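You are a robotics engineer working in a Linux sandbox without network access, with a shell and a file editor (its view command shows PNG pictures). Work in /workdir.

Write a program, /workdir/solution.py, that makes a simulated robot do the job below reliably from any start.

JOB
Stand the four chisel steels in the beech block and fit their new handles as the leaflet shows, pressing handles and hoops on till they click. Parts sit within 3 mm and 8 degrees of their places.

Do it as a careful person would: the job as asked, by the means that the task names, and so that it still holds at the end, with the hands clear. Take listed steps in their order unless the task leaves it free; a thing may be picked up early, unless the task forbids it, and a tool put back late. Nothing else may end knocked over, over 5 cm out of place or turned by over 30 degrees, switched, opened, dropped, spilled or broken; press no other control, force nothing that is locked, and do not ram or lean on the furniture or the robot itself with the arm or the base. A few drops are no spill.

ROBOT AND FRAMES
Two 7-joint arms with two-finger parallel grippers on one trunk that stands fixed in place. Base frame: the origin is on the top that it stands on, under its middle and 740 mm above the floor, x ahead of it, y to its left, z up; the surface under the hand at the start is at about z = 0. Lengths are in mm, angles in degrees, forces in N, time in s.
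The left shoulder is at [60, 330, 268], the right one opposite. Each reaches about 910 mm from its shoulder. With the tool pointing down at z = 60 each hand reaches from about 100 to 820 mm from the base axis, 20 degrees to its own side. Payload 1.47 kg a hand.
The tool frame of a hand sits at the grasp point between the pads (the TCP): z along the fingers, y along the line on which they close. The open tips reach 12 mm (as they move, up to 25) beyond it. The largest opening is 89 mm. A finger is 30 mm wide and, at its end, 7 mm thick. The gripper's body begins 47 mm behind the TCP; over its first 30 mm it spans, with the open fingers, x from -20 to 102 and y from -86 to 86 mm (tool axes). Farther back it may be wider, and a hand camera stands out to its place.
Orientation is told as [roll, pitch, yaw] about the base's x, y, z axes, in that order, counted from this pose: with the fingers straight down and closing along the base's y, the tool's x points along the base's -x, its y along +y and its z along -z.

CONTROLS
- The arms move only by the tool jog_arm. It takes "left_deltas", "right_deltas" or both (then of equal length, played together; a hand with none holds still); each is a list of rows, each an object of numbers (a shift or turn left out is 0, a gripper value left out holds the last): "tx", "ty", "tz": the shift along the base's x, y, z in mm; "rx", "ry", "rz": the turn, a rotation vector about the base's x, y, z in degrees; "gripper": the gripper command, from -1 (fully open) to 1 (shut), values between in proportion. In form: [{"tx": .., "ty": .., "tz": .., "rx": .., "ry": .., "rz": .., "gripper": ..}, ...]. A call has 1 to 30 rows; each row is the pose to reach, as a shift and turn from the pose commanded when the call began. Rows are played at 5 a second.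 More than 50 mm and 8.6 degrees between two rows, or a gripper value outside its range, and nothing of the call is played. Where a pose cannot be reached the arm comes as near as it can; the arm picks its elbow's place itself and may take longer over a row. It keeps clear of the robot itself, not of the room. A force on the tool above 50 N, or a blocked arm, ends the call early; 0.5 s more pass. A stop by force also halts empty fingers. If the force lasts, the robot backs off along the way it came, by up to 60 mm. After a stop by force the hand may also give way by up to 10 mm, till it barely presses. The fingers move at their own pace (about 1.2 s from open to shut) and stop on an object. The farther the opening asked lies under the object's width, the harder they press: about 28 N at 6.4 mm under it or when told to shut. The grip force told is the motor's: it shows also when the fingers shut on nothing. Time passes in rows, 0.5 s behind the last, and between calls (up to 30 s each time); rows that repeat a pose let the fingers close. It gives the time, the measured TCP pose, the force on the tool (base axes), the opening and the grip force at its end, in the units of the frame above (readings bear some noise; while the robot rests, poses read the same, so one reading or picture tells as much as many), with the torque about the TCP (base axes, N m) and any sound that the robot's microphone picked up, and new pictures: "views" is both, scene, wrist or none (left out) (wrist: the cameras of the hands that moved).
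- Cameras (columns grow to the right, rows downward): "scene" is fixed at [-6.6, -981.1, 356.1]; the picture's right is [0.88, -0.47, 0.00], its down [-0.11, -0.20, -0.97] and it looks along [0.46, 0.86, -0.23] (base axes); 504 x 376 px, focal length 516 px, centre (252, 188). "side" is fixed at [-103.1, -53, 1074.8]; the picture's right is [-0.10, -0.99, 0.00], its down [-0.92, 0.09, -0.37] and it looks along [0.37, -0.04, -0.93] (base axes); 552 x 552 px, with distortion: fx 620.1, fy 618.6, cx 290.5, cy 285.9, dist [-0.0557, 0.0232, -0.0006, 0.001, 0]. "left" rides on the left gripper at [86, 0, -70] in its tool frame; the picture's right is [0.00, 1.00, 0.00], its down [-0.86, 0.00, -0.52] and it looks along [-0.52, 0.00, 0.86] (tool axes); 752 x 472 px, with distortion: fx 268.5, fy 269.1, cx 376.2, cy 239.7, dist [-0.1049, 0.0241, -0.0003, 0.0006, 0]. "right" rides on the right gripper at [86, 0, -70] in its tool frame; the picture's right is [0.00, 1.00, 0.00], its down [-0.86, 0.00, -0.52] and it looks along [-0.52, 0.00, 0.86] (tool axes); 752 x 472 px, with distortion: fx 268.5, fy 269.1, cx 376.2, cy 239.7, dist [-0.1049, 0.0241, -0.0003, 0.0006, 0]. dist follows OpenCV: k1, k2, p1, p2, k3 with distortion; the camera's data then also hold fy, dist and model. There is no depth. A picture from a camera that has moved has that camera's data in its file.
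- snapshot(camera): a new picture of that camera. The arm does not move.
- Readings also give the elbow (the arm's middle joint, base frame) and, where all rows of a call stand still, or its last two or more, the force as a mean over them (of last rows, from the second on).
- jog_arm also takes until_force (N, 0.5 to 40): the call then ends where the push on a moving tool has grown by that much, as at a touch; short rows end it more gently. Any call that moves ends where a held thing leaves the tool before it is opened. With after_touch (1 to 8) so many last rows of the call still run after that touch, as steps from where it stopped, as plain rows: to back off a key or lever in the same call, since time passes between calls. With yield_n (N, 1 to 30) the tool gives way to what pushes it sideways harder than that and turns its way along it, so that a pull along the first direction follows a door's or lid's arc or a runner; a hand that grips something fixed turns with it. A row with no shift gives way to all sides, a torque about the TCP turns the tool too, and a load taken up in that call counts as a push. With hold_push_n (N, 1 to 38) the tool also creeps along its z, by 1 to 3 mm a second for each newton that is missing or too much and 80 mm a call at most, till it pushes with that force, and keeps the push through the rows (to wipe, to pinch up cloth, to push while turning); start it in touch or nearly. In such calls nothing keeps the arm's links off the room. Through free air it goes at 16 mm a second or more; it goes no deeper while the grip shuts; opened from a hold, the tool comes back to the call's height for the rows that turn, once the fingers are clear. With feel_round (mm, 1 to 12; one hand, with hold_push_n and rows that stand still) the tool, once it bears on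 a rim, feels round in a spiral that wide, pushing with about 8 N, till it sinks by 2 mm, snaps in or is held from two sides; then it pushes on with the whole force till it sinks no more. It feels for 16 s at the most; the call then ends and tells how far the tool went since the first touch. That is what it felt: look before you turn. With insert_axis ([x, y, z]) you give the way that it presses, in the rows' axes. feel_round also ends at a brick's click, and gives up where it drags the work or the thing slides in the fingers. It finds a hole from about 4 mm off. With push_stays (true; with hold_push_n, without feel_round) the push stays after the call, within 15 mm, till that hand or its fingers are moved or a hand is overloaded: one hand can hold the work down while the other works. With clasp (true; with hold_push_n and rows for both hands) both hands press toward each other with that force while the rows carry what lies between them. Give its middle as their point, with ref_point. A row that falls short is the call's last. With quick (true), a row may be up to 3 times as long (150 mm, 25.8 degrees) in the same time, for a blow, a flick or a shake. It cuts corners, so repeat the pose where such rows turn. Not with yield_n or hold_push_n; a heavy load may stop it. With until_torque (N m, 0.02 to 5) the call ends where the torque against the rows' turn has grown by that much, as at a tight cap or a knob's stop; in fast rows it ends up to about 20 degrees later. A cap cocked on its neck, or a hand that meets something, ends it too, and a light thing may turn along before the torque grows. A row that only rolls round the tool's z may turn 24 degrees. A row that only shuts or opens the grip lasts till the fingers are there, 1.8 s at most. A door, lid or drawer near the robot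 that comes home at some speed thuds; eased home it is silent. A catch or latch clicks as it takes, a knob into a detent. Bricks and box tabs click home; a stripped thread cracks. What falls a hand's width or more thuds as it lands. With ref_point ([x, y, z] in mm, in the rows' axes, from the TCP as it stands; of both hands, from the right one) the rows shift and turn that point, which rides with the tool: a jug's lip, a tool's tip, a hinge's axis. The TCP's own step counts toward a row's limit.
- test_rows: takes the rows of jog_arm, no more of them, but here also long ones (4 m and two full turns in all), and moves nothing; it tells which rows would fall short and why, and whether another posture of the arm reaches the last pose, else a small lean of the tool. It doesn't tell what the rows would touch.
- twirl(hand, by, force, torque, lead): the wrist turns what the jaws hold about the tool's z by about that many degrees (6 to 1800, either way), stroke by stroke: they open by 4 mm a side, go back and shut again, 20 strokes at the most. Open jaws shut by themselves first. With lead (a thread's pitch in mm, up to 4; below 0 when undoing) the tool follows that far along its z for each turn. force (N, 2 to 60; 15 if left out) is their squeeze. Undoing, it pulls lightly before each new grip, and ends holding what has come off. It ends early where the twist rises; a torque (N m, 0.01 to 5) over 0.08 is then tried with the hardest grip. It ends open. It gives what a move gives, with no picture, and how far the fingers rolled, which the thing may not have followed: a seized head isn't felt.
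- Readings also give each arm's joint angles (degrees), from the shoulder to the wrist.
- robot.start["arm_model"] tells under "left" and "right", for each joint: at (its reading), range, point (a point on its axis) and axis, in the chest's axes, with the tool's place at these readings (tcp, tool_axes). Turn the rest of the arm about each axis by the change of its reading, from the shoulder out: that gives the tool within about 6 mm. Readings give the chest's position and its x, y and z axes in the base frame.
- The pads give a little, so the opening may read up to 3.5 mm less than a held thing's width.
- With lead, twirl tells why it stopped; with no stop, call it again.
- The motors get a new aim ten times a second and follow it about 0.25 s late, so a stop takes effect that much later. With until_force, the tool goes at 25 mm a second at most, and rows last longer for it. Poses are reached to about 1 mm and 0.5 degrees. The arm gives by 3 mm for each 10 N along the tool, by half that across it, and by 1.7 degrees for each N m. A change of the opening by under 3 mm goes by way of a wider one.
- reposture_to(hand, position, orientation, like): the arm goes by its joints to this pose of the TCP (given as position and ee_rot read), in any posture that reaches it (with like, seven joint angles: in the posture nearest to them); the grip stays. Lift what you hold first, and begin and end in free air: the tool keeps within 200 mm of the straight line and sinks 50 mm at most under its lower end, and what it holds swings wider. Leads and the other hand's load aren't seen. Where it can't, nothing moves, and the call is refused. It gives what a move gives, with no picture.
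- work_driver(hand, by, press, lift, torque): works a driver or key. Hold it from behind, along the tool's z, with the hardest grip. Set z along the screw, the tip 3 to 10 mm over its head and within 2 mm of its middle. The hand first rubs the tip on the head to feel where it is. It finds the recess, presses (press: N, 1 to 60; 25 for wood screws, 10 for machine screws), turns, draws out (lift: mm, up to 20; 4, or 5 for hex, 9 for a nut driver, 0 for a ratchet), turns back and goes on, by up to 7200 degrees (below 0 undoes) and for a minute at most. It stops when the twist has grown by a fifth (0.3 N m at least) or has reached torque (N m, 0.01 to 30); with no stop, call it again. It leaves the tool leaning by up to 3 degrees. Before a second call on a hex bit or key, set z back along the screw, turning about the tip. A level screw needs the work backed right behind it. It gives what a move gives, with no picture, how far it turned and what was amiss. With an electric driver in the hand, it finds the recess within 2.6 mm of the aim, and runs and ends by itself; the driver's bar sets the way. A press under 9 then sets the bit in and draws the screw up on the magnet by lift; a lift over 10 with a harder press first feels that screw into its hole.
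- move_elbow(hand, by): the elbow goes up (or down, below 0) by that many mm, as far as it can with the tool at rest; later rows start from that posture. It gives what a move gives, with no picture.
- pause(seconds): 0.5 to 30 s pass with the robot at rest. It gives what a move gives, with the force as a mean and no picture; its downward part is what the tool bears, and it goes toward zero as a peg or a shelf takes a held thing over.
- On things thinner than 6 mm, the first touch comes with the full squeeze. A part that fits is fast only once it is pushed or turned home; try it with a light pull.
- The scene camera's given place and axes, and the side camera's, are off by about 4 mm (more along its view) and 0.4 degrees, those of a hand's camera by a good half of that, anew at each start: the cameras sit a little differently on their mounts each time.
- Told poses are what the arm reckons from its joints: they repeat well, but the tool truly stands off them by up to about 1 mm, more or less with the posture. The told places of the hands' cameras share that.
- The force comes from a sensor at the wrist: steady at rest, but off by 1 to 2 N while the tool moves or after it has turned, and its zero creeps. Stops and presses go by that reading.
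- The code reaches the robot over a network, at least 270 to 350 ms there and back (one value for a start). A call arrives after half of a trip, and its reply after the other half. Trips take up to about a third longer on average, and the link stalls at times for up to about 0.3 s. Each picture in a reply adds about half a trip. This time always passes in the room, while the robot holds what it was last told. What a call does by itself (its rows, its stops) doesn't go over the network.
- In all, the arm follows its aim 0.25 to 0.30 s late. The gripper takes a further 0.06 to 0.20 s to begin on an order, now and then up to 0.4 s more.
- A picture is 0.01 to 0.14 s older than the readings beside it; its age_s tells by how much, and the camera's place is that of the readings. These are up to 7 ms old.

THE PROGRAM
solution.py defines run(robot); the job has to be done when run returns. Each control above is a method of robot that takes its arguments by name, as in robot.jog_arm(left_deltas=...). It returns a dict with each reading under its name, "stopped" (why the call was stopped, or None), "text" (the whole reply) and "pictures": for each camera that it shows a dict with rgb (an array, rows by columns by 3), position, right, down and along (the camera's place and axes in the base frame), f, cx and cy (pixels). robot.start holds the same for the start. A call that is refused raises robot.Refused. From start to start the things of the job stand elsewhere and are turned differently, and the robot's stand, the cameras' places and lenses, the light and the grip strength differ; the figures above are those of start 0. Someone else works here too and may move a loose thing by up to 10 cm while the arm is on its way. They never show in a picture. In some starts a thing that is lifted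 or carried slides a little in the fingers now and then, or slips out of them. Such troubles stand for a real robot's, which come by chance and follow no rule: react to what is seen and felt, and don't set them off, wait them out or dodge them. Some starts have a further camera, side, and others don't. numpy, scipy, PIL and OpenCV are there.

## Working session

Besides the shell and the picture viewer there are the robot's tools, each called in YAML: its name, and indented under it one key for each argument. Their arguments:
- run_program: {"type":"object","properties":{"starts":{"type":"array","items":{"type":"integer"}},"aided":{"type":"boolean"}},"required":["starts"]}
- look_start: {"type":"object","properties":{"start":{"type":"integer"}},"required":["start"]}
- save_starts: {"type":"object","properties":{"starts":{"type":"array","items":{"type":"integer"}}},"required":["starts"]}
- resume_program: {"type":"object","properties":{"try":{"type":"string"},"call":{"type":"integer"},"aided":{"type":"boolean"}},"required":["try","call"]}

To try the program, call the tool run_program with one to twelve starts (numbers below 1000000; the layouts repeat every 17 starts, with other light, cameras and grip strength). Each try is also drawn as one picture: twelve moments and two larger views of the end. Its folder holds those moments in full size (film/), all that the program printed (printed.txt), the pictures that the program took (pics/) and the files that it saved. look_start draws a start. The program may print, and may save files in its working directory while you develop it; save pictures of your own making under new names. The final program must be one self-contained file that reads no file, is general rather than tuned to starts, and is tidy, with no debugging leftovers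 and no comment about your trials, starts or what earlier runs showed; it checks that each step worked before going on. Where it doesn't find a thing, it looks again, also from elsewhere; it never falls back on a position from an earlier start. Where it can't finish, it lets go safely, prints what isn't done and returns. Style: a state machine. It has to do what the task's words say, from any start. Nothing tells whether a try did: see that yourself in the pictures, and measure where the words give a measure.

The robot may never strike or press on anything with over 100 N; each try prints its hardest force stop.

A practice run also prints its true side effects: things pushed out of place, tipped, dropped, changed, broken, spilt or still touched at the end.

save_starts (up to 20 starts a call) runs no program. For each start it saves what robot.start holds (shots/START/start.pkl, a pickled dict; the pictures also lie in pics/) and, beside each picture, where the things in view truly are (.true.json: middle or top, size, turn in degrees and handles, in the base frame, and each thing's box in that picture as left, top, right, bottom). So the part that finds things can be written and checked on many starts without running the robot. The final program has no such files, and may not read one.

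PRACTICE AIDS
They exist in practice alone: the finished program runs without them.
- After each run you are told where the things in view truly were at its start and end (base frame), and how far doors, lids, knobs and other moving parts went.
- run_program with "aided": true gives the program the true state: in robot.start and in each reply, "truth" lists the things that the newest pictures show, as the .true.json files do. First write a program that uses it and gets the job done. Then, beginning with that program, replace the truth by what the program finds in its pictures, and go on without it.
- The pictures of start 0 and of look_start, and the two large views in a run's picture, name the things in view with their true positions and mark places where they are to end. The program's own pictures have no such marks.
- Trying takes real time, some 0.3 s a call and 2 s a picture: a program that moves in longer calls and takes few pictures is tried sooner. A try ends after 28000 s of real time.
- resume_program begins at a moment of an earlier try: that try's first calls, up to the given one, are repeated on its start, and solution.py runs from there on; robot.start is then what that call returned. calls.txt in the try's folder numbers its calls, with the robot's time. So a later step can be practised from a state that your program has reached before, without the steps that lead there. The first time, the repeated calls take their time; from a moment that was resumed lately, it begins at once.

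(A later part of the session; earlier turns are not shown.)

```bash
cd /workdir && cat src/a_head.py src/b_shapes.py src/c_dims.py
```

```text
"""Stand four chisel steels in the beech block and fit their ferrules, handles and hoops.

Things are found by matching edge models to the pictures of the two wrist cameras.
Grasps and paths are planned over a height map of the bench, and a state machine
(class Job) moves one part at a time.  Lengths are in mm, angles in degrees.
"""
import collections
import contextlib
import functools
import itertools

import cv2
import numpy as np
from scipy.spatial.transform import Rotation

# ---------------------------------------------------------------- poses

UP = np.array([0.0, 0.0, 1.0])
POINTING_DOWN = np.diag([-1.0, 1.0, -1.0, 1.0])


def shift(x=0.0, y=0.0, z=0.0):
    """Translations as 4x4 poses; the arguments may be arrays."""
    offset = np.stack(np.broadcast_arrays(x, y, z), -1)
    poses = np.tile(np.eye(4), offset.shape[:-1] + (1, 1))
    poses[..., :3, 3] = offset
    return poses


def turn(x=0.0, y=0.0, z=0.0):
    """Turns by a rotation vector as 4x4 poses; the arguments may be arrays."""
    vector = np.stack(np.broadcast_arrays(x, y, z), -1)
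    poses = np.tile(np.eye(4), vector.shape[:-1] + (1, 1))
    matrices = Rotation.from_rotvec(vector.reshape(-1, 3), degrees=True).as_matrix()
    poses[..., :3, :3] = matrices.reshape(vector.shape[:-1] + (3, 3))
    return poses


def raised(poses, height):
    return shift(z=height) @ poses


def rotation_vector(poses):
    matrices = poses[..., :3, :3]
    vectors = Rotation.from_matrix(matrices.reshape(-1, 3, 3)).as_rotvec(degrees=True)
    return vectors.reshape(matrices.shape[:-1])


def inverse(poses):
    return np.linalg.inv(poses)


def rotated(poses, vectors):
    return vectors @ np.swapaxes(poses[..., :3, :3], -1, -2)


def placed(poses, points):
    return rotated(poses, points) + poses[..., None, :3, 3]


def origin(poses):
    return poses[..., :3, 3]


def length(vectors):
    return np.sqrt(np.einsum("...i,...i", vectors, vectors))


def heading(vectors):
    return np.degrees(np.arctan2(vectors[..., 1], vectors[..., 0]))


def lean(poses):
    """Angle between a pose's z axis and the vertical."""
    return np.degrees(np.arccos(np.clip(poses[..., 2, 2], -1, 1)))


def aligned(pose, target):
    """A pose brought onto a target's place and axis by the least turn."""
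    axis = np.cross(pose[:3, 2], target[:3, 2])
    swing = turn(*np.degrees(np.arcsin(length(axis))) * axis / max(length(axis), 1e-9))
    return shift(*origin(target)) @ swing @ shift(*-origin(pose)) @ pose


def wrapped(angle):
    return (angle + 180) % 360 - 180


def grid(*axes):
    """All combinations of the given values, one a row."""
    return np.array(list(itertools.product(*axes)), float)


def spaced(low, high, step):
    return np.linspace(low, high, int(np.ceil(abs(high - low) / step)) + 1)


def box_points(xs, ys, zs, step):
    """Points on the faces of a box."""
    points = grid(*(spaced(*span, step) for span in (xs, ys, zs)))
    on_face = (points == points.min(0)) | (points == points.max(0))
    return points[on_face.any(1)]


# ---------------------------------------------------------------- shapes

class Turned:
    """Edges of a body of revolution about z: its rims and its outline.

    profile: (radius, height) corners, running up the outside and down the inside.
    rims: {index of a corner: how plainly its rim shows}.
    """

    def __init__(self, profile, rims, step):
        self.profile = np.array(profile, float)
        rows = []
        for index, weight in rims.items():
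            radius, height = self.profile[index]
            count = 2 * max(4, round(np.pi * radius / step))
            rows += [(radius, height, 0, 2 * np.pi * (k + 0.5) / count, 0,
                      weight * 2 * np.pi * radius / count) for k in range(count)]
        for (r0, h0), (r1, h1) in zip(self.profile, self.profile[1:]):
            if h1 - h0 > 1.5:
                count = max(1, round((h1 - h0) / step))
                rows += [(r0 + (r1 - r0) * t, h0 + (h1 - h0) * t, (r1 - r0) / (h1 - h0), 0, side,
                          (h1 - h0) / count)
                         for t in (np.arange(count) + 0.5) / count for side in (-1, 1)]
        self.radius, self.height, self.slope, self.angle, self.side, self.weight = np.array(rows).T
        self.shows = self._visibility()

    def _locate(self, off_axis, above):
        cosine = (self.radius + self.slope * above) / np.maximum(off_axis, 1e-6)
        angle = np.where(self.side == 0, self.angle, self.side * np.arccos(np.clip(cosine, -1, 1)))
        return angle, (self.side == 0) | (np.abs(cosine) < 0.95)

    def _visibility(self):
        """Whether the body hides each sample, for lines of sight 0, 3, .. 180 degrees off z."""
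        size = self.profile.max() + 15
        solid = np.zeros((int(10 * size) + 40,) * 2, np.uint8)
        cv2.fillPoly(solid, [np.round(10 * self.profile + 20).astype(np.int32)], 1)
        solid[:, :20] = solid[:, 20:21]
        solid = cv2.erode(solid, np.ones((5, 5), np.uint8))
        reach = np.geomspace(0.5, size, 90)[:, None]
        table = []
        for polar in np.radians(np.arange(0, 181, 3)):
            angle, _ = self._locate(1e4 * np.sin(polar), 1e4 * np.cos(polar))
            radius = np.hypot(self.radius * np.cos(angle) + reach * np.sin(polar),
                              self.radius * np.sin(angle))
            cells = 10 * np.array([self.height + reach * np.cos(polar), radius]) + 20
            table.append(~solid[tuple(np.clip(cells, 0, len(solid) - 1).astype(int))].any(0))
        return np.array(table)

    def edges(self, eyes):
        off_axis, above = length(eyes[:, :2])[:, None], eyes[:, 2:] - self.height
        angle, exists = self._locate(off_axis, above)
        polar = np.degrees(np.arctan2(np.abs(off_axis - self.radius * np.cos(angle)), above))
        shows = exists & self.shows[np.round(polar / 3).astype(int), np.arange(len(self.radius))]
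        angle = angle + np.radians(heading(eyes))[:, None]
        cos, sin, one = np.cos(angle), np.sin(angle), np.ones_like(angle)
        points = np.stack([self.radius * cos, self.radius * sin, self.height * one], -1)
        along = np.where(self.side[:, None] == 0, np.stack([-sin, cos, 0 * one], -1),
                         np.stack([self.slope * cos, self.slope * sin, one], -1))
        return points, along * (self.weight * shows)[..., None]

    def surface(self):
        rings = []
        for low, high in zip(self.profile, np.roll(self.profile, -1, 0)):
            for t in spaced(0, 1, 2 / max(length(high - low), 2))[:-1]:
                radius, height = low + t * (high - low)
                angle = np.linspace(0, 2 * np.pi, 4 * int(radius) + 4, endpoint=False)
                rings.append(np.c_[radius * np.cos(angle), radius * np.sin(angle), 0 * angle + height])
        return np.vstack(rings)


class Faceted:
    """Edges of a convex solid given by two matching polygons, its lower and its upper face.

    creases: how plainly an edge between two visible faces shows.
    """

    def __init__(self, lower, upper, step, creases=1.0):
        self.lower, self.upper = np.array(lower, float), np.array(upper, float)
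        self.creases = creases
        centre = (self.lower + self.upper).mean(0) / 2

        def outward(a, b, c):
            normal = np.cross(b - a, c - a)
            return normal * np.sign(normal @ (a - centre))

        count = len(self.lower)
        sides = [outward(self.lower[k], self.lower[(k + 1) % count], self.upper[k]) for k in range(count)]
        lines = [(self.lower[k], self.upper[k], sides[k - 1], sides[k]) for k in range(count)]
        for face in (self.lower, self.upper):
            lines += [(face[k], face[(k + 1) % count], outward(*face[:3]), sides[k]) for k in range(count)]
        rows = []
        for a, b, first, second in lines:
            count = round(length(b - a) / step)
            rows += [(a + (b - a) * (k + 0.5) / count, (b - a) / count, first, second) for k in range(count)]
        self.points, self.along, self.first, self.second = np.swapaxes(rows, 0, 1)

    def edges(self, eyes):
        sight = eyes[:, None] - self.points
        facing = sum(((sight * normal).sum(-1) > 0).astype(int) for normal in (self.first, self.second))
        weight = np.array([0.0, 1.0, self.creases])[facing]
        return np.broadcast_to(self.points, sight.shape), self.along * weight[..., None]

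    def surface(self):
        points = []
        for face in (self.lower, self.upper):
            middle = face.mean(0)
            for a, b in zip(face, np.roll(face, -1, 0)):
                rim = a + np.outer(spaced(0, 1, 1.4 / length(b - a)), b - a)
                steps = spaced(0, 1, 1.4 / length(np.cross(middle - a, b - a)) * length(b - a))
                points.append((rim + steps[:, None, None] * (middle - rim)).reshape(-1, 3))
        return np.vstack(points)


def box(xs, ys, zs, step):
    corners = [(xs[0], ys[0]), (xs[1], ys[0]), (xs[1], ys[1]), (xs[0], ys[1])]
    return Faceted(*([(x, y, z) for x, y in corners] for z in zs), step)


class Shape:
    """A rigid thing made of pieces, each lifted along z by some amount."""

    def __init__(self, *pieces):
        self.pieces = [piece if isinstance(piece, tuple) else (piece, 0.0) for piece in pieces]
        self.centre = self.edges(np.full((1, 3), 500.0))[0].mean(1)

    def edges(self, eyes):
        """Edge points and their weighted directions, seen from eyes given in the shape's frame."""
        parts = [piece.edges(eyes - lift * UP) for piece, lift in self.pieces]
        points = [part[0] + lift * UP for part, (_, lift) in zip(parts, self.pieces)]
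        return np.concatenate(points, 1), np.concatenate([part[1] for part in parts], 1)

    def surface(self):
        return np.vstack([piece.surface() + lift * UP for piece, lift in self.pieces])


BOARD_TOP, BLOCK_TOP, SLOT_FOOT, RACK_TOP, RACK_FOOT = 12.0, 70.0, 28.0, 54.0, 16.0
BLADE_WIDTHS = (10, 16, 22, 30)
SLOT_Y = (117, 39, -39, -117)
RACK_SLOTS = ((135, 235), (55, 315), (135, 315), (55, 235))


def slot(y, width):
    return box((-3, 3), (y - width / 2 - 0.6, y + width / 2 + 0.6), (BLOCK_TOP - 1.1, BLOCK_TOP - 1), 3)


BLOCK = Shape(box((-32, 32), (-148, 148), (18, BLOCK_TOP), 8), box((-47.5, 47.5), (-157.5, 157.5), (12, 18), 12),
              *map(slot, SLOT_Y, BLADE_WIDTHS))
BOARD = Shape(box((-120, 180), (-390, 390), (0, BOARD_TOP), 14),
              box((41, 69), (205, 345), (BOARD_TOP, RACK_TOP), 8),
              box((121, 149), (205, 345), (BOARD_TOP, RACK_TOP), 8))
LEAFLET = Shape(box((0, 1), (-210, 210), (0, 297), 14), box((0, 1), (-200, -62), (42, 82), 6))  # and its darkest figure

HANDLE_BODY = Turned([(0, 0), (9.4, 0), (9.4, 14.4), (11.9, 14.4), (13.9, 23.5), (12.7, 32), (14.4, 46),
                      (15.3, 57), (15.8, 68), (15.3, 85), (13.6, 100), (11.2, 100), (11.2, 112),
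                      (9.8, 114.5), (0, 114.5)], {1: 1, 3: 0.5, 10: 1, 11: 1, 13: 1}, 4)
HOOP_BODY = Turned([(12.8, 0), (13.8, 0), (13.8, 10), (12.7, 12.6), (11.5, 12.6), (11.5, 1.5)],
                   {0: 1, 1: 1, 3: 1, 4: 1}, 3.5)
FERRULE_BODY = Turned([(3.9, 0), (11.5, 0), (11.5, 16), (10, 16), (10, 1.5), (3.9, 1.5)],
                      {1: 1, 2: 1, 3: 1, 4: 0.4, 5: 1}, 3)
SHANK = Turned([(0, 104), (4.5, 104), (9.4, 108.7), (9.4, 112), (3.3, 112), (3.3, 141.5), (1.3, 144),
                (0, 144)], {2: 0.7, 3: 1, 5: 0.5, 6: 2}, 3)


def blade(width):
    side = np.array([(2.5, 4.5, 104), (2.5, width / 2, 91), (2.5, width / 2, 8), (0.3, width / 2, 0)])
    face = np.vstack([side, side[::-1] * (1, -1, 1)])
    return Faceted(face * (-1, 1, 1), face, 4, creases=0.3)


def circle(radius, height):
    return placed(turn(z=np.arange(0, 360, 15)), np.array([[radius, 0, height]]))[:, 0]


FERRULE_MARKS = [(circle(10.7, 16), circle(8.5, 16), (0, 0, 1)), (circle(5.4, 0), circle(2.4, 0), (0, 0, -1))]


class Kind:
    """A sort of part: its shape, how it rests, where it is held and where it belongs.

    lying: its lean when it lies on a level surface.
    warmth: the range in which the log of its red over its blue lies.
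    holds: (from height, to height, width, whether round) of the stretches that the pads may bear on.
    seat: the height of its foot over the steel's foot when it is fitted.
    entry: how far above its seat it first meets what it goes on or in.
    marks: what tells which way round it is, if its outline doesn't: points on either side of an edge,
        and the way that the face with that edge looks.
    """

    def __init__(self, name, shape, lying, warmth, holds, seat, entry, size=None, clicks=False, marks=()):
        self.name, self.shape, self.lying, self.warmth = name, shape, lying, warmth
        self.holds, self.seat, self.entry, self.size, self.clicks = holds, seat, entry, size, clicks
        self.marks, self.is_steel = marks, size is not None
        self.points = shape.surface()
        self.height = self.points[:, 2].max()
        self.radius = length(self.points[:, :2]).max()
        self.is_ring = self.height < 20
        if self.is_ring:
            self.level, self.leaning = self.attitudes([0, 40, lying]), self.attitudes([20, 65])
        else:
            self.level = self.attitudes([lying - 7, lying, lying + 7] + [0] * (not self.is_steel))
            self.leaning = self.attitudes(lying + np.r_[-78:-13:8, 14:79:8])

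    def has_warmth(self, warmth):
        return (self.warmth[0] < warmth) & (warmth < self.warmth[1])

    def attitudes(self, tilts):
        """Poses with the middle over the origin and the lowest point at height 0, and points along their undersides."""
        poses, undersides = [], []
        for tilt in tilts:
            pose = turn(y=tilt) @ shift(z=-self.height / 2)
            pose = raised(pose, -placed(pose, self.points)[:, 2].min())
            points = placed(pose, self.points) * (1, 0, 1)
            stations = np.linspace(points[:, 0].min(), points[:, 0].max(), 12)[:, None]
            lowest = (points[:, 2] * np.sin(np.radians(tilt or 90)) + 3 * np.abs(points[:, 0] - stations)).argmin(1)
            spins = turn(z=np.arange(0, 360, 30 if self.is_ring else 7.5) if tilt else [0])
            poses.append(spins @ pose)
            undersides.append(placed(spins, points[lowest]))
        return np.concatenate(poses), np.concatenate(undersides)


STEELS = [Kind(f"{width} mm steel", Shape(blade(width), SHANK), 86, (-9, 0.3),
               [(115, 141, 6.6, True), (55, 90, width, False)], 0, BLOCK_TOP - SLOT_FOOT, size)
          for size, width in enumerate(BLADE_WIDTHS)]
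FERRULE = Kind("ferrule", Shape(FERRULE_BODY), 90, (0.2, 9), [(0, 16, 23, True)], 112, 32, marks=FERRULE_MARKS)
HANDLE = Kind("handle", Shape(HANDLE_BODY), 88, (0.03, 9), [(60, 80, 31.6, True)], 114, 30, clicks=True)
HOOP = Kind("hoop", Shape(HOOP_BODY), 90, (-9, 0.2), [(0, 10, 27.6, True)], 214, 14.5, clicks=True)


def build(size):
    """The kinds of part that make up one chisel, in the leaflet's order."""
    return [STEELS[size], FERRULE, HANDLE, HOOP]


class Part:
    """One loose or fitted part, with its pose as last seen and how well it was seen."""

    def __init__(self, kind, pose, score=0.0):
        self.kind, self.pose, self.score = kind, pose, score
        self.size = kind.size
        self.colour, self.refusals = np.zeros(3), [0] * 4
        self.fitted, self.failures, self.parkings, self.conviction = False, 0, 0, 0.0

    @property
    def middle(self):
        return placed(self.pose, self.kind.height / 2 * UP[None])[0]

    @property
    def points(self):
        return placed(self.pose, self.kind.points)

    @property
    def upright(self):
        return lean(self.pose) < 8

    def meets(self, other):
        """Whether the two would take up the same room."""
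        if length(self.middle - other.middle) > (self.kind.height + other.kind.height) / 2 + 15:
            return False
        local = placed(inverse(other.pose), self.points[::5])
        inside = (length(local[:, :2]) < other.kind.radius - 2) & (local[:, 2] > 0) & (local[:, 2] < other.kind.height)
        return inside.mean() > 0.12 or length(self.middle - other.middle) < 12

    def doubt(self, size):
        """Note that it would not click onto a chisel: it may be upside down, or belong on another."""
        self.conviction -= 0.08
        self.refusals[size] += 1

    def turned_over(self):
        half = self.kind.height / 2
        return self.pose @ shift(z=half) @ turn(y=180) @ shift(z=-half)

    def open_ends(self):
        """The ways in which those of its ends look that can be seen from above."""
        return [normal for normal in (self.pose[:3, 2], -self.pose[:3, 2]) if normal[2] > -0.3]

    def merit(self, views, hidden):
        """How well some pictures bear out that it is this way round."""
        total = 0.0 if self.kind.marks else self.score
        for view, (here, there, normal) in itertools.product(views, self.kind.marks):
            pairs = placed(self.pose, np.array([here, there]))
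            sight = view.eye - pairs[0].mean(0)
            facing = rotated(self.pose, np.array(normal)) @ sight / length(sight)
            shown = view.sees(pairs[0]) & ~hidden(pairs[0], view.eye)
            if facing > 0.3 and shown.mean() > 0.5:
                levels = LOG_LEVELS[sample(view.rgb, view.project(pairs[:, shown]))]
                contrast = np.median(np.abs(levels[0] - levels[1]).mean(1))
                total += facing * (140 / length(sight)) ** 2 * (min(contrast, 0.4) - 0.07)
        return total

    def read_colour(self, views, hidden):
        """Note its median log colour in the pictures that show it."""
        points = self.points[::7]
        levels = [LOG_LEVELS[sample(view.rgb, view.project(points))][view.sees(points) & ~hidden(points, view.eye)]
                  for view in views]
        self.colour = np.median(np.vstack(levels + [np.zeros(3)]), axis=0)
```

```bash
cd /workdir && cat src/d_view.py src/e_arm.py
```

```text
# ---------------------------------------------------------------- pictures

LOG_LEVELS = np.log(np.arange(256) + 25).astype(np.float32)
PLAIN_EDGE = 0.05
VIVID = np.float32(2.5 * np.eye(3) - 0.5)  # makes a change of hue count more than one of brightness
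EDGE_BIAS = 0.7  # by how many pixels a whole outline may seem too wide or too narrow


def fingertip(width):
    """How far the fingertips reach beyond the TCP at this opening."""
    return np.sqrt(55 ** 2 - (width / 2 - 9) ** 2) - 29.5


def finger_boxes(width):
    """Boxes (x, y, z spans) round the pad, the knuckle and the link of the finger on the +y side."""
    half, tip = width / 2, fingertip(width)
    return [((-15, 15), (half, half + 8), (tip - 14, tip)),
            ((-15, 15), (half, half + 12), (tip - 42, tip - 14)),
            ((-16, 16), (half, half + 20), (tip - 52, tip - 42)),
            ((-18, 18), (half, half + 33), (tip - 70, tip - 52)),
            ((-19, 19), (half, max(half + 42, 56)), (-77, min(tip - 62, -42)))]


def sample(image, spots):
    """Bilinear lookup at any array of pixel positions."""
    flat = np.ascontiguousarray(spots, np.float32).reshape(-1, 2)
    padded = np.zeros((len(flat) // 256 + 1, 256, 2), np.float32)
    padded.reshape(-1, 2)[:len(flat)] = flat
    values = cv2.remap(image, padded, None, cv2.INTER_LINEAR)
    return values.reshape((-1,) + image.shape[2:])[:len(flat)].reshape(spots.shape[:-1] + image.shape[2:])


def doubled(normals):
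    """Directions as unit vectors at twice their angle, so that opposite ones agree."""
    across, down = normals[..., 0], normals[..., 1]
    return np.stack([across ** 2 - down ** 2, 2 * across * down], -1)


def balanced(normals, weights):
    """Weights that keep an outline's commonest direction from outvoting the others."""
    directions, total = doubled(normals), weights.sum(-1, keepdims=True) + 1e-9
    common = (weights[..., None] * directions).sum(-2) / total
    weights = weights * (1 - 0.9 * (directions * common[..., None, :]).sum(-1))
    return weights * total / (weights.sum(-1, keepdims=True) + 1e-9)


class View:
    """A wrist picture, with the camera's pose and a mask of what the gripper leaves free."""

    def __init__(self, picture, arm):
        self.rgb, self.arm, self.tool = np.asarray(picture["rgb"], np.uint8), arm, arm.tool
        left, _, right = np.linalg.svd(np.array([picture[key] for key in ("right", "down", "along")]).T)
        self.told = shift(*picture["position"])
        self.told[:3, :3] = left @ right
        self.focal = np.array([picture["f"], picture.get("fy", picture["f"])])
        self.centre = np.array([picture["cx"], picture["cy"]])
        self.distortion = np.array(picture.get("dist", np.zeros(5)))
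        self.width = arm.width
        self.mask_gripper()
        self.unexplained = np.ones(self.free.shape, np.uint8)

    @property
    def camera(self):
        return self.told @ self.arm.mount

    @property
    def eye(self):
        return origin(self.camera)

    def project(self, points):
        camera = self.camera
        x, y, depth = camera[:3, :3].T @ points.reshape(-1, 3).T - (origin(camera) @ camera[:3, :3])[:, None]
        depth = np.maximum(depth, np.sqrt(x * x + y * y) / 2.3 + 1e-6)
        x, y = x / depth, y / depth
        k1, k2, p1, p2, k3 = self.distortion
        r2 = x * x + y * y
        scale = 1 + r2 * (k1 + r2 * (k2 + r2 * k3))
        bent = (x * scale + 2 * p1 * x * y + p2 * (r2 + 2 * x * x),
                y * scale + 2 * p2 * x * y + p1 * (r2 + 2 * y * y))
        pixels = np.array(bent) * self.focal[:, None] + self.centre[:, None]
        return pixels.T.reshape(points.shape[:-1] + (2,))

    def scale(self, point):
        """Pixels to the millimetre at a point."""
        return self.focal[0] / max(length(point - self.eye), 80)

    def sees(self, points):
        return sample(self.free, self.project(points)) > 200

    def mask_gripper(self):
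        self.free = np.zeros(self.rgb.shape[:2], np.uint8)
        self.free[3:-3, 3:-3] = 255
        boxes = finger_boxes(self.width) + [((-38, 40), (0, 55), (-62, -50))]
        for spans, side in itertools.product(boxes, (1, -1)):
            self.mask(placed(self.tool, grid(*spans) * (1, side, 1)))

    def mask(self, points):
        """Leave out what lies behind a convex thing."""
        outline = cv2.convexHull(np.round(self.project(points)).astype(np.int32))
        cv2.fillConvexPoly(self.free, outline, 0)
        cv2.polylines(self.free, [outline], True, 0, 4)

    def edge_field(self, blur):
        """Edge direction (as a doubled angle) times edge strength (0 to 1), spread by some pixels."""
        image = cv2.GaussianBlur(cv2.transform(LOG_LEVELS[self.rgb], VIVID), (0, 0), 0.8)
        du = cv2.Scharr(image, cv2.CV_32F, 1, 0, scale=1 / 32)
        dv = cv2.Scharr(image, cv2.CV_32F, 0, 1, scale=1 / 32)
        tensor = np.dstack([(du * du - dv * dv).mean(2), 2 * (du * dv).mean(2)])
        tensor /= (du * du + dv * dv).mean(2)[..., None] + (0.5 * PLAIN_EDGE) ** 2
        return cv2.GaussianBlur(tensor * ((self.free > 0) & (self.unexplained > 0))[..., None], (0, 0), blur)

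    def explain(self, shape, pose, hidden):
        """Keep the edges of a known thing from counting toward any other."""
        points, pixels, normals, weights = (item[0] for item in self.outline(shape, pose[None]))
        half = normals[:, ::-1] * (1, -1) * weights[:, None] / 2
        strokes = np.stack([pixels - half, pixels + half], 1)[(weights > 0) & ~hidden(points, self.eye)]
        cv2.polylines(self.unexplained, list(np.round(strokes).astype(np.int32)), False, 0, 3)

    def outline(self, shape, poses):
        """Edge points of a shape at several poses: places, pixels, pixel normals, pixel lengths."""
        points, along = shape.edges(placed(inverse(poses), self.eye[None])[:, 0])
        shown = length(along).any(0)
        points, along = placed(poses, points[:, shown]), rotated(poses, along[:, shown])
        pixels = self.project(points)
        along = (self.project(points + 0.1 * along) - pixels) * 10
        weights = length(along)
        normals = along[..., ::-1] * (1, -1) / np.maximum(weights, 1e-9)[..., None]
        return points, pixels, normals, weights * (sample(self.free, pixels) > 200)

    def find_edges(self, pixels, normals, reach):
        """Mean offset along each normal to the edges within reach, and how plain they are."""
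        offsets = np.arange(-reach - 2, reach + 2.1, 0.5)
        across = np.array([-1.5, 0, 1.5])[:, None, None, None] * (normals[:, None, ::-1] * (1, -1))
        spots = pixels[:, None] + offsets[:, None] * normals[:, None] + across
        levels = sample(self.rgb, spots).astype(np.float32)
        mean = levels.mean(0)
        slope = (mean[:, 3:] + mean[:, 2:-1] - mean[:, 1:-2] - mean[:, :-3]) / 2
        skew = (levels[2] - levels[0])[:, 1:-2] / 6 + (levels[2] - levels[0])[:, 2:-1] / 6
        contrast = length(slope @ VIVID) / length(mean[:, 1:-2] + 25)
        plain = contrast ** 2 / (contrast ** 2 + (0.6 * PLAIN_EDGE) ** 2)
        plain *= (length(slope) ** 2 / (length(slope) ** 2 + length(skew) ** 2 + 1e-6)) ** 4
        light = mean ** 2
        steepness = length(light[:, 3:] + light[:, 2:-1] - light[:, 1:-2] - light[:, :-3])
        before, here, after = steepness[:, :-2], steepness[:, 1:-1], steepness[:, 2:]
        peak = (here >= before) & (here > after)
        offsets = offsets[2:-3] + 0.25 + 0.25 * (before - after) / np.minimum(before + after - 2 * here, -1e-6)
        offsets, plain = np.where(peak, offsets, 0), peak * plain[:, 1:-1]
        merit = plain * np.exp(-2 * (offsets / reach) ** 2) + 1e-9
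        share = merit / merit.sum(1, keepdims=True)
        return (share * offsets).sum(1), (share * plain).sum(1)

    def measure(self, shape, pose, reach, hidden=None):
        """Compare a shape with the picture.

        Gives the edge points, how their offsets answer to a shift, the offsets, how far these
        can be trusted, how plain the edges are, and the pixel length that each point stands for.
        """
        points, pixels, normals, weights = (item[0] for item in self.outline(shape, pose[None]))
        keep = weights > 0.2
        if hidden and keep.any():
            keep[keep] = ~hidden(points[keep], self.eye)
        if not keep.any():
            return [np.zeros((0, 3))] * 2 + [np.zeros(0)] * 4
        points, pixels, normals, weights = points[keep], pixels[keep], normals[keep], weights[keep]
        moved = self.project(points[:, None] + 0.1 * np.eye(3)) - pixels[:, None]
        answer = 10 * (moved * normals[:, None]).sum(-1)
        offsets, plain = self.find_edges(pixels, normals, reach)
        unexplained = sample(self.unexplained, pixels + offsets[:, None] * normals)
        plain, weights = plain * unexplained, balanced(normals, weights) * (0.4 + 0.6 * unexplained)
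        trust = plain * np.minimum(weights / 4, 2) / (1 + (offsets / (0.4 * reach)) ** 2) ** 2
        return points, answer, offsets, trust, plain, weights


def motion_rows(frame, points, answer):
    """How edge offsets answer to a shift (mm) and a turn (degrees) given in a frame."""
    axes = frame[:3, :3]
    return np.c_[answer @ axes, np.radians(np.cross(points - origin(frame), answer)) @ axes]


def nudged(frame, motion):
    return frame @ shift(*motion[:3]) @ turn(*motion[3:]) @ inverse(frame)


def refine(shape, pose, views, frame, spread, hidden=None, reach=6.0):
    """Fit a shape to the pictures' edges; gives its pose and a score from 0 to 1.

    spread: how far it may shift along and turn about the axes of frame (standard deviations).
    reach: how far from its outline edges are looked for at first.
    """
    motion, stiffness, fitted = np.zeros(7), np.diag(np.r_[spread, EDGE_BIAS] ** -2.0), pose
    middle = placed(pose, shape.centre)[0]
    for reach in np.geomspace(reach, 1, 12):
        found = [view.measure(shape, fitted, max(2, round(reach * view.scale(middle))), hidden) for view in views]
        points, answer, offsets, trust, plain, weights = (np.concatenate(item) for item in zip(*found))
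        outward = np.sign(((points - points.sum(0) / max(len(points), 1)) * answer).sum(1))
        rows = np.c_[motion_rows(frame @ shift(*motion[:3]), points, answer), outward]
        weighted = rows.T * trust
        motion += np.linalg.solve(weighted @ rows + stiffness, weighted @ offsets - stiffness @ motion)
        fitted, motion[6] = nudged(frame, motion[:6]) @ pose, 0
    return fitted, (weights * plain * np.exp(-(offsets / 1.3) ** 2)).sum() / (weights.sum() + 30)


def best_fit(shape, starts, views, frame, spread, hidden=None, reach=6.0):
    """The best of the fits that begin at several poses."""
    return max((refine(shape, start, views, frame, spread, hidden, reach) for start in starts), key=lambda fit: fit[1])


def match(view, field, shape, poses, offsets, axes=np.eye(3)[:2]):
    """How well a shape fits a picture's edge field at some poses, each moved by offsets along two axes."""
    points, pixels, normals, weights = view.outline(shape, poses)
    slopes = [view.project(points + axis) - pixels for axis in axes]
    terms = np.stack([pixels] + slopes, 1).reshape(len(poses), 3, -1).astype(np.float32)
    wanted = doubled(normals) * balanced(normals, weights)[..., None]
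    wanted = np.float32(wanted / (weights.sum(1)[:, None, None] + 20)).reshape(len(poses), -1, 1)
    if not terms.size:
        return np.zeros((len(poses), len(offsets)))
    moves = np.float32(np.c_[np.ones(len(offsets)), offsets])
    return np.array([cv2.remap(field, (moves @ term).reshape(len(offsets), -1, 2), None, cv2.INTER_NEAREST)
                     .reshape(len(offsets), -1) @ direction for term, direction in zip(terms, wanted)])[..., 0]


def oddness(slips):
    """How uncommon it is that a part has shifted and turned so much between the pads."""
    amounts = np.concatenate([origin(slips), rotation_vector(slips)], -1)
    return np.log1p((amounts / [1.2, 9, 1.5, 9, 2.5, 12]) ** 2 / 2).sum(-1)


def find_held(kind, view, expected, pivot):
    """The likeliest pose of a part that may have slid, swung or rolled between the pads, and its score.

    pivot: a frame between the pads, with z along the part as expected and y along the line on which they close.
    """
    swings, rolls = (range(-45, 46), range(-4, 5)) if kind.is_steel else (range(-25, 26), [0])
    steps = grid(range(-4, 3), swings, rolls)
    slips = shift(z=3 * steps[:, 0]) @ turn(y=2 * steps[:, 1]) @ turn(z=8 * steps[:, 2])
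    poses = pivot @ slips @ inverse(pivot) @ expected
    offsets, axes, field = grid(range(-4, 5), (-1, 0, 1)), pivot[:3, [0, 2]].T, view.edge_field(1.5)
    scores = np.vstack([match(view, field, kind.shape, some, offsets, axes) for some in np.array_split(poses, 16)])
    scores -= 0.02 * (oddness(slips)[:, None] + oddness(shift(offsets[:, 0], 0, offsets[:, 1])))
    chosen = []
    for index in np.argsort(-scores.max(1)):
        if len(chosen) < 8 and (np.abs(steps[chosen] - steps[index]).max(1) > 1).all():
            chosen.append(index)
    starts = [expected, *shift(*(offsets[scores[chosen].argmax(1)] @ axes).T) @ poses[chosen]]
    spread = [1.2, 0.8, 0.6, 1, 1.5, 4 if kind.is_steel else 0.1]
    return max((refine(kind.shape, start, [view], pivot, spread, reach=3) for start in starts),
               key=lambda fit: fit[1] - 0.04 * oddness(inverse(pivot) @ fit[0] @ inverse(expected) @ pivot))


def calibrate(views, shapes, poses, hidden, reach):
    """Fit level things and the cameras' seats to many pictures at once; gives the things' poses."""
    arms = list(dict.fromkeys(view.arm for view in views))
    spread = np.r_[np.tile([30, 30, 0.3, 0.03, 0.03, 5], len(shapes)), np.tile([3, 3, 3, 0.4, 0.4, 0.4], len(arms))]
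    motion = np.concatenate([np.zeros(6 * len(shapes))]
                            + [np.r_[origin(arm.mount), rotation_vector(arm.mount)] for arm in arms])
    stiffness, fitted = np.diag(spread ** -2.0), list(poses)
    for reach in np.repeat(np.arange(reach, 1, -1), 2):
        normal, pull = stiffness.copy(), -stiffness @ motion
        for view, (index, shape) in itertools.product(views, enumerate(shapes)):
            points, answer, offsets, trust, _, _ = view.measure(shape, fitted[index], reach, hidden)
            rows = np.zeros((len(points), len(shapes) + len(arms), 6))
            rows[:, index] = motion_rows(fitted[index], points, answer)
            rows[:, len(shapes) + arms.index(view.arm)] = -motion_rows(view.camera, points, answer)
            rows = rows.reshape(len(points), len(spread))
            weighted = rows.T * trust
            normal += weighted @ rows
            pull += weighted @ offsets
        motion += np.linalg.solve(normal, pull)
        changes = [shift(*step[:3]) @ turn(*step[3:]) for step in motion.reshape(-1, 6)]
        fitted = [pose @ change for pose, change in zip(poses, changes)]
        for arm, change in zip(arms, changes[len(shapes):]):
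            arm.mount = change
    for view in views:
        view.mask_gripper()
    return fitted

# ---------------------------------------------------------------- arms

class Setback(Exception):
    """A step did not go as planned."""


class OutOfReach(Setback):
    """An arm can't go where it was meant to."""


# Balls round the hand (centre in the tool's frame, radius), with the room that the robot keeps from itself.
HAND_BALLS = np.array([(0, 0, -247, 62), (0, 0, -185, 76), (0, 0, -125, 64), (0, 0, -85, 61), (75, 0, -80, 36),
                       (0, 35, -55, 37), (0, -35, -55, 37), (0, 20, -5, 30), (0, -20, -5, 30)], float)


def distance_to_rod(points, foot, head):
    share = np.clip((points - foot) @ (head - foot) / length(head - foot) ** 2, 0, 1)
    return length(points - foot - share[..., None] * (head - foot))


def ball(radius):
    """Points on the lower half of a sphere."""
    rings = [rotated(turn(z=spaced(0, 360, 45)[:-1]) @ turn(y=polar), UP) for polar in (90, 135)]
    return radius * np.vstack(rings + [-UP])


@functools.cache
def hand_points(width):
    """Points (tool frame) on the pads, on the knuckles and on the body of the hand."""
    boxes = finger_boxes(width)
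    pads = np.vstack([box_points(*spans, 5) for spans in boxes[:2]])
    knuckles = np.vstack([box_points(*spans, 11) for spans in boxes[2:]])
    body = np.vstack([box_points((-21, 38), (-58, 58), (-77, -47), 15),
                      box_points((-38, 40), (-55, 55), (-150, -77), 16),
                      box_points((-55, -38), (-17, 17), (-122, -82), 14),
                      box_points((38, 104), (-24, 24), (-105, -55), 14),
                      box_points((38, 80), (-15, 15), (-150, -105), 16)])
    return np.vstack([pads, pads * (1, -1, 1)]), np.vstack([knuckles, knuckles * (1, -1, 1)]), body


class Arm:
    """One arm: its latest readings, its kinematics and how its camera truly sits."""

    def __init__(self, name, start):
        self.name, self.side = name, 1 if name == "left" else -1
        model = start["arm_model"][name]
        chest = shift(*start["chest position"])
        chest[:3, :3] = np.transpose(start["chest axes"])
        self.pivots = placed(chest, np.array(model["point"]))
        self.axes = rotated(chest, np.array(model["axis"]))
        self.axes /= length(self.axes)[:, None]
        self.twists = np.zeros((7, 4, 4))
        self.twists[:, :3, :3] = np.cross(np.eye(3), self.axes[:, None])
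        self.twists[:, :3, 3] = np.cross(self.pivots, self.axes)
        self.modelled_at = np.array(model["at"])
        self.limits = np.array(model["range"]).T + [[3], [-3]]
        self.limits[0, 3:6], self.limits[1, 4] = (42, -100, 10), 100  # keeps the elbow and the wrist from flipping
        self.shoulder = self.pivots[0]
        self.mount = np.eye(4)
        self.load = np.zeros((0, 3))
        self.shunned = []
        self.read(start)
        self.modelled_tool = self.tool
        self.column = (self.shoulder * (1, 1, 0), self.shoulder, 60)
        self.obstacles = [self.column]
        self.parked = self.tools_at(np.array([[62.0 * self.side, 500, 400, 0, 0, 110 * self.side]]))[0]
        self.parked_joints = self.postures(self.parked[None])[0][0]

    def parked_rods(self):
        """Its column and its upper arm when it is parked, each as foot, head and radius."""
        _, (pivots,), (axes,) = self.forward(self.parked_joints[None])
        return [self.column] + [(self.shoulder + aside * axes[1], pivots[2], 62) for aside in (-72, 72)]

    def read(self, reply):
        self.tool = shift(*reply[self.name + "_position"])
        self.tool[:3, :3] = Rotation.from_euler("xyz", reply[self.name + "_ee_rot"], degrees=True).as_matrix()
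        self.tool = self.tool @ POINTING_DOWN
        self.joints = np.array(reply[self.name + "_joint angles"])
        self.width = reply[self.name + "_gripper_width"]

    @property
    def is_twisted(self):
        """Whether the wrist has flipped over into a posture that the planner doesn't reckon with."""
        return self.joints[5] < 0 or abs(self.joints[4]) > 125

    def forward(self, joints):
        """Tool poses, joint pivots and joint axes for rows of joint angles."""
        angles = np.radians(joints - self.modelled_at)[..., None, None]
        links = np.eye(4) + np.sin(angles) * self.twists + (1 - np.cos(angles)) * (self.twists @ self.twists)
        for k in range(1, 7):
            links[:, k] = links[:, k - 1] @ links[:, k]
        pivots = placed(links, self.pivots[:, None])[:, :, 0]
        return links[:, 6] @ self.modelled_tool, pivots, rotated(links, self.axes[:, None])[:, :, 0]

    def polar(self, tools, last_joint=0.0):
        """Bearing and distance from the shoulder, height, lean (2) and spin of tool poses."""
        offset = origin(tools) - self.shoulder
        bearing = heading(offset)
        local = turn(z=-bearing) @ tools @ POINTING_DOWN
        swing = np.cross(UP, local[..., :3, 2])
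        swing *= (lean(local) / np.maximum(length(swing), 1e-9))[..., None]
        spin = heading((turn(-swing[..., 0], -swing[..., 1]) @ local)[..., :3, 0])
        natural = self.side * (last_joint + 180)
        return np.stack([bearing, length(offset[..., :2]), origin(tools)[..., 2],
                         swing[..., 0], swing[..., 1], natural + wrapped(spin - natural)], -1)

    def tools_at(self, polar):
        bearing, distance, height, swing_x, swing_y, spin = polar.T
        return (shift(*self.shoulder[:2]) @ turn(z=bearing) @ shift(distance, 0, height)
                @ turn(swing_x, swing_y) @ turn(z=spin) @ POINTING_DOWN)

    def postures(self, tools, last_joint=0.0):
        """Joint angles for tool poses, and their strain: 0 when easy, infinite when out of reach."""
        polar = self.polar(tools, last_joint)
        joints = np.tile([0.0, -20, 0, 120, 0, 70, 0], (len(tools), 1))
        joints[:, 0], joints[:, 6] = -self.side * polar[:, 0], self.side * polar[:, 5] - 180
        mobility = np.array([1, 1, 0.3, 1, 1, 1, 1])
        free = np.ones(joints.shape)
        for _ in range(22):
            reached, pivots, axes = self.forward(joints)
            error = np.c_[(origin(tools) - origin(reached)) / 300,
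                          np.radians(rotation_vector(tools @ inverse(reached)))]
            jacobian = np.concatenate([np.cross(axes, origin(reached)[:, None] - pivots) / 300, axes], 2)
            weighted = jacobian * (mobility * free)[..., None]
            pull = np.linalg.solve(np.swapaxes(jacobian, 1, 2) @ weighted + 2e-3 * np.eye(6), error[..., None])
            step = np.degrees(weighted @ pull)[..., 0]
            wanted = joints + step / np.maximum(1, np.abs(step).max(1, keepdims=True) / 25)
            joints = np.clip(wanted, *self.limits)
            free = np.where(wanted == joints, 1, 0.01)
        margin = np.minimum(joints - self.limits[0], self.limits[1] - joints)
        strain = (np.maximum(0, 1 - margin / 22) ** 2).sum(1) * 3 + (joints[:, 2] / 70) ** 2
        room = self.room(tools, pivots[:, 5], axes[:, 5])
        strain += 9 * np.maximum(0, 1 - room / 28) ** 2
        return joints, np.where((length(error) < 0.01) & (room > 0), strain, np.inf)

    def room(self, tools, wrists, wrist_axes):
        """How far the hand and the wrist keep from the arm's own column and from the other, parked arm."""
        centres = np.concatenate([placed(tools, HAND_BALLS[:, :3]),
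                                  wrists[:, None] + wrist_axes[:, None] * [[-30], [30]]], 1)
        radii = np.r_[HAND_BALLS[:, 3], 58, 58]
        return np.min([distance_to_rod(centres, foot, head) - radii - radius
                       for foot, head, radius in self.obstacles], axis=(0, 2))

    def reluctance(self, tools):
        """A cost for tool poses that are like some which have led to trouble."""
        cost = np.zeros(len(tools))
        for pose in self.shunned:
            near = length((origin(tools) - origin(pose))[:, :2]) < 45
            cost += 14 * near * np.maximum(0, 1 - length(rotation_vector(tools @ inverse(pose))) / 50)
        return cost

    def link_points(self, joints):
        """Points under the forearm and the wrist."""
        tools, pivots, axes = self.forward(joints)
        elbow, wrist, back = pivots[:, 3], pivots[:, 5], -tools[:, :3, 2]
        centres = [elbow + t * (wrist - elbow) for t in (0.25, 0.45, 0.65, 0.85)]
        centres += [wrist + 30 * axes[:, 5], wrist - 30 * axes[:, 5]]
        centres += [origin(tools) + distance * back for distance in (185, 247)]
        return (np.stack(centres, 1)[:, :, None] + ball(52)).reshape(len(joints), -1, 3)
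```

```bash
cd /workdir && sed -n 1,270p src/f_bench.py
```

```text
# ---------------------------------------------------------------- the bench

class Relief:
    """Height map of what stands on the bench."""

    CELL, CORNER, SIZE = 2.0, np.array([-200.0, -900.0]), (500, 900)

    def __init__(self, points, ground=None):
        self.heights = np.zeros(self.SIZE, np.float32) if ground is None else ground.heights.copy()
        np.maximum.at(self.heights, self.cells(points), points[:, 2].astype(np.float32))
        self._widened = {0: self.heights}

    def cells(self, points):
        index = np.round((points[..., :2] - self.CORNER) / self.CELL).astype(int)
        return np.clip(index[..., 0], 0, self.SIZE[0] - 1), np.clip(index[..., 1], 0, self.SIZE[1] - 1)

    def height(self, points, margin=0):
        """The greatest height within a margin round each point."""
        if margin not in self._widened:
            size = 2 * round(margin / self.CELL) + 1
            disc = cv2.getStructuringElement(cv2.MORPH_ELLIPSE, (size, size))
            self._widened[margin] = cv2.dilate(self.heights, disc if size > 3 else None)
        return self._widened[margin][self.cells(points)]

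    def overlap(self, points, margin):
        """How far each set of points reaches below the tops of things within a margin; below 0 when clear."""
        return (self.height(points, margin) - points[..., 2]).max(-1, initial=-np.inf)

    def room(self, points, height):
        """How far each point is from anything that stands taller than a height."""
        open_ground = (self.heights <= height).astype(np.uint8)
        return self.CELL * cv2.distanceTransform(open_ground, cv2.DIST_L2, 5)[self.cells(points)]

    def bears(self, part):
        """Whether a part would stay as it is: sunk into nothing, with its middle over what it touches."""
        points = part.points[::3]
        touching = points[points[:, 2] < self.height(points, 4) + 2] - part.middle
        return (np.mean(points[:, 2] < self.height(points) - 2) < 0.06
                and (touching @ circle(1, 0).T).max(0, initial=-np.inf).min() > -3)

    def hides(self, points, eye):
        sight = eye - points
        sight /= length(sight)[..., None]
        probes = points[..., None, :] + np.geomspace(4, 200, 26)[:, None] * sight[..., None, :]
        return ((self.height(probes) > probes[..., 2] + 3) & (probes[..., 2] < eye[..., None, 2])).any(-1)


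def slab(xs, ys, height):
    points = np.stack(np.meshgrid(spaced(*xs, 1.4), spaced(*ys, 1.4), [height]), -1)
    return points.reshape(-1, 3)


def post(x, y, radius, height):
    points = slab((-radius, radius), (-radius, radius), height)
    return points[length(points[:, :2]) <= radius + 0.1] + (x, y, 0)


def robot_and_room():
    """The mast, the arms' feet and the back wall."""
    return np.vstack([post(0, 0, 52, 60), slab((-100, 80), (-31, 31), 110), slab((-100, 20), (-20, 20), 300),
                      slab((-150, -10), (-40, 40), 700), slab((725, 800), (-900, 900), 700)]
                     + [post(60, y, *size) for y in (330, -330) for size in ((67, 14), (50, 200))])


def leaflet(ys):
    """The leaning leaflet, from the middle of the block."""
    points = slab((205, 400), ys, 0.0)
    points[:, 2] = np.minimum(8 + 1.65 * (points[:, 0] - 205), 265)
    return points


def board_fittings():
    """The board with its racks and pegs."""
    return np.vstack([slab((-120, 180), (-390, 390), BOARD_TOP),
                      slab((41, 69), (205, 345), RACK_TOP), slab((121, 149), (205, 345), RACK_TOP)]
                     + [post(x, y, 3, 22) for x, y in grid((-80, -18), (230, 300))]
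                     + [post(x, y, 9.5, 18) for x, y in grid((-80, -18), (-230, -300))]
                     + [post(x, y, 3, 48) for x, y in grid((52, 132), (-240, -320))])


def block_top():
    return np.vstack([slab((-48, 48), (-158, 158), 18), slab((-32, 32), (-148, 148), BLOCK_TOP)])


def unknown_bench():
    """What may stand anywhere on the bench before it has been seen."""
    return np.vstack([slab((100, 725), (-620, 620), 170), leaflet((-420, 420)) + (270, 0, 0),
                      slab((600, 725), (-420, 420), 265)])


LIKELY, SURE, SHANK_ALLOWANCE = 0.38, 0.52, 0.05

# Brightness, red over green and green over blue of ash, boxwood, stained wood and walnut,
# which the leaflet puts on the steels from the narrowest to the broadest.
TINT = np.array([[1 / 6, 1, 0], [1 / 6, -1, 1], [1 / 6, 0, -1]])
WOODS = np.array([[2.36, 0.13, 0.26], [2.19, 0.37, 0.46], [2.08, 0.58, 0.07], [2.03, 0.19, 0.12]])

TILE = 48
CLOTH_HUE, CLOTH_AREA, CLOTH_TOP = 0.3, 5000, 45


def tile_offsets(step):
    return grid(*[np.arange(0, TILE, step) - (TILE - step) / 2] * 2)


class Bench:
    """What is known of the block, the board, the loose parts and the chisels so far."""

    def __init__(self):
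        self.room = Relief(robot_and_room())
        self.fixed = Relief(unknown_bench(), self.room)
        self.cloths = Relief(np.zeros((0, 3)))
        self.block = self.board = None
        self.parts, self.stacks, self.vanished = [], [[] for _ in SLOT_Y], []

    def relief(self, without=(), extra=()):
        points = [part.points for part in self.parts + list(extra) if part not in without]
        return Relief(np.vstack(points + [np.zeros((0, 3))]), self.fixed)

    def hazards(self):
        """The relief, with the missing parts wherever they could stand tall."""
        return self.relief(extra=self.homes())

    def loose(self):
        return [part for part in self.parts if not part.fitted]

    def missing(self):
        """How many parts of each kind have not been found."""
        wanted = collections.Counter({HANDLE: 4, FERRULE: 4, **dict.fromkeys(STEELS[::-1], 1), HOOP: 4})
        return wanted - collections.Counter(part.kind for part in self.parts)

    def floor(self, points):
        local = placed(inverse(self.board), points)
        return BOARD_TOP * (np.abs(local[..., :2] - (30, 0)) < (150, 390)).all(-1)

    def slot(self, size, height=BLOCK_TOP):
        return self.block @ shift(0, SLOT_Y[size], height)

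    def wanted(self, size):
        """The kind of part that a chisel needs next; None when it is whole."""
        return (build(size) + [None])[len(self.stacks[size])]

    def seat(self, size):
        """Where a chisel's next part belongs, from what has last been seen of its slot or its steel."""
        stack = self.stacks[size]
        return (stack[0].pose if stack else self.slot(size, SLOT_FOOT)) @ shift(z=self.wanted(size).seat)

    def occupant(self, size):
        """A loose part that rests on a chisel or over its slot, if there is one."""
        for part in self.loose():
            points = placed(inverse(self.slot(size)), part.points[::5])
            if ((length(points[:, :2]) < 18) & (points[:, 2] > 0)).any():
                return part
        return None

    def fasten(self, part, size):
        """Count a part as the next one of a chisel."""
        part.pose = aligned(part.pose, self.seat(size)) if self.stacks[size] else part.pose
        part.fitted, part.size = True, size
        self.stacks[size].append(part)

    def homes(self):
        """The missing parts as they would stand in the racks or on their seats."""
        if self.block is None:
            return []
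        parts = [Part(kind, self.board @ shift(x, y, RACK_FOOT)) for kind, (x, y) in zip(STEELS, RACK_SLOTS)]
        parts += [Part(self.wanted(size), raised(self.seat(size), rise))
                  for rise in (0, 10) for size in range(4) if self.wanted(size)]
        return [part for part in parts if part.kind in self.missing()]

    def settle(self, block, board):
        """Note where the block and the board are; the chisels go with the block."""
        for part in itertools.chain(*self.stacks):
            part.pose = block @ inverse(self.block) @ part.pose
        self.block, self.board = block, board
        self.fixed = Relief(np.vstack([placed(board, board_fittings()), placed(block, block_top())]), self.room)

    def find_block(self, views):
        """Find the block and the board, and calibrate the cameras on them; gives whether that worked."""
        offsets, best, block = tile_offsets(4), -1, None
        fields = {view: view.edge_field(3) for view in views}
        for x, y in grid(np.arange(200, 450, TILE), np.arange(-288, 289, TILE)):
            poses = shift(x, y) @ turn(z=spaced(-20, 20, 2.5))
            seeing = sorted(views, key=lambda view: -view.sees(placed(shift(x, y), grid([0], SLOT_Y, [70]))).sum())
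            scores = sum(match(view, fields[view], BLOCK, poses, offsets) for view in seeing[:3])
            if scores.max() > best:
                best, (index, offset) = scores.max(), np.unravel_index(scores.argmax(), scores.shape)
                block = shift(*offsets[offset]) @ poses[index]
        hidden = Relief(placed(block, block_top())).hides
        spread = [5, 5, 0.01, 0.001, 0.001, 2]
        block, score = refine(BLOCK, block, views, block, spread, hidden, 9)
        if score > LIKELY - 0.1:
            starts = [block] + [self.board] * (self.board is not None)
            self.settle(block, best_fit(BOARD, starts, views, block, spread, hidden, 9)[0])
            self.calibrate(views, [], 9)
            self.find_leaflet(fields)
        return score > LIKELY - 0.1

    def find_leaflet(self, fields):
        """Find where along the board's far edge the leaflet leans, given the pictures' edge fields."""
        places, offsets = self.board @ shift(0, np.arange(-240, 241, 24)), grid(range(-9, 10, 3), range(-12, 12, 3))
        poses = places @ shift(208, 0, 3) @ turn(y=30)
        scores = sum(match(view, field, LEAFLET, poses, offsets) for view, field in fields.items())
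        index, offset = np.unravel_index(scores.argmax(), scores.shape)
        place = shift(*offsets[offset]) @ places[index]
        self.room = Relief(np.vstack([robot_and_room(), placed(place, leaflet((-220, 220)))]))
        self.settle(self.block, self.board)

    def find_cloths(self, views):
        """Note where cloths lie: they show as yellow or green patches that are larger than any part."""
        xs, ys = np.arange(0, 700, 4), np.arange(-800, 801, 4)
        spots = grid(xs, ys, [10])
        weights = np.array([view.sees(spots) * ((view.eye - spots) @ UP / length(view.eye - spots)) ** 8 for view in views])
        hues = np.array([LOG_LEVELS[sample(view.rgb, view.project(spots))] @ (-1, 2, -1) for view in views])
        hue = (weights * hues).sum(0) / (weights.sum(0) + 1e-3)
        rings = Relief(np.vstack([0 * UP] + [part.points for part in self.parts if part.kind.is_ring]))
        coloured = (hue > np.median(hue) + CLOTH_HUE) & (rings.height(spots, 4) == 0)
        _, patches, sizes, _ = cv2.connectedComponentsWithStats(np.uint8(coloured).reshape(len(xs), -1))
        cloth = (patches > 0) & (16 * sizes[patches, cv2.CC_STAT_AREA] > CLOTH_AREA)
        inward = 4 * cv2.distanceTransform(np.uint8(cloth), cv2.DIST_L2, 5).ravel()
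        self.cloths = Relief(np.c_[spots[:, :2], np.minimum(10 + inward, CLOTH_TOP) * (inward > 0)])

    def calibrate(self, views, parts, reach):
        """Fit the cameras' seats together with the block, the board and some parts that stand level."""
        block, board, *poses = calibrate(views, [BLOCK, BOARD] + [part.kind.shape for part in parts],
                                         [self.block, self.board] + [part.pose for part in parts],
                                         self.fixed.hides, reach)
        self.settle(block, board)
        for part, pose in zip(parts, poses):
            part.pose = pose

    def is_in_place(self, views):
        """False where the block or the board should show in the pictures and doesn't."""
        hidden = self.relief().hides
        for shape, pose in ((BLOCK, self.block), (BOARD, self.board)):
            shown = sum(view.measure(shape, pose, 2, hidden)[-1].sum() for view in views)
            if shown > 400 and refine(shape, pose, views, pose, [1, 1, 0.3, 0.03, 0.03, 0.2], hidden, 3)[1] < LIKELY:
                return False
        return True

    def sight_slot(self, view, size):
        """Correct the block's pose from a close picture of a slot; gives whether it shows."""
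        block, score = refine(BLOCK, self.block, [view], self.slot(size), [2, 2, 0.1, 0.02, 0.02, 0.7],
                              self.relief().hides, 5)
        if score > LIKELY:
            self.settle(block, self.board)
        return score > LIKELY

    def sight_chisel(self, view, size):
        """See which way a chisel leans in its slot; gives whether it shows."""
        stack, pivot = self.stacks[size], self.slot(size)
        shape = Shape(*[(piece, lift + part.kind.seat) for part in stack[2:] or stack
                        for piece, lift in part.kind.shape.pieces])
        starts = pivot @ turn(y=np.arange(-2, 3)) @ shift(z=SLOT_FOOT - BLOCK_TOP)
        foot, score = best_fit(shape, starts, [view], pivot, [1.2, 1.2, 0.3, 1, 1, 2], self.relief(stack).hides, 5)
        if score > LIKELY - 0.05:
            for part in stack:
                part.pose = foot @ shift(z=part.kind.seat)
        return score > LIKELY - 0.05

    def tipping(self, size):
        """How far a chisel's top part stands off its slot's axis, across the row."""
        return placed(inverse(self.slot(size)), self.stacks[size][-1].middle[None])[0, 0]

    def best_views(self, part, views, relief, count=4):
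        points = part.points[::29]
        shown = np.array([np.mean(view.sees(points) & ~relief.hides(points, view.eye)) for view in views])
        worth = shown * (shown > 0.3) * np.array([view.scale(part.middle) for view in views]) ** 2
```

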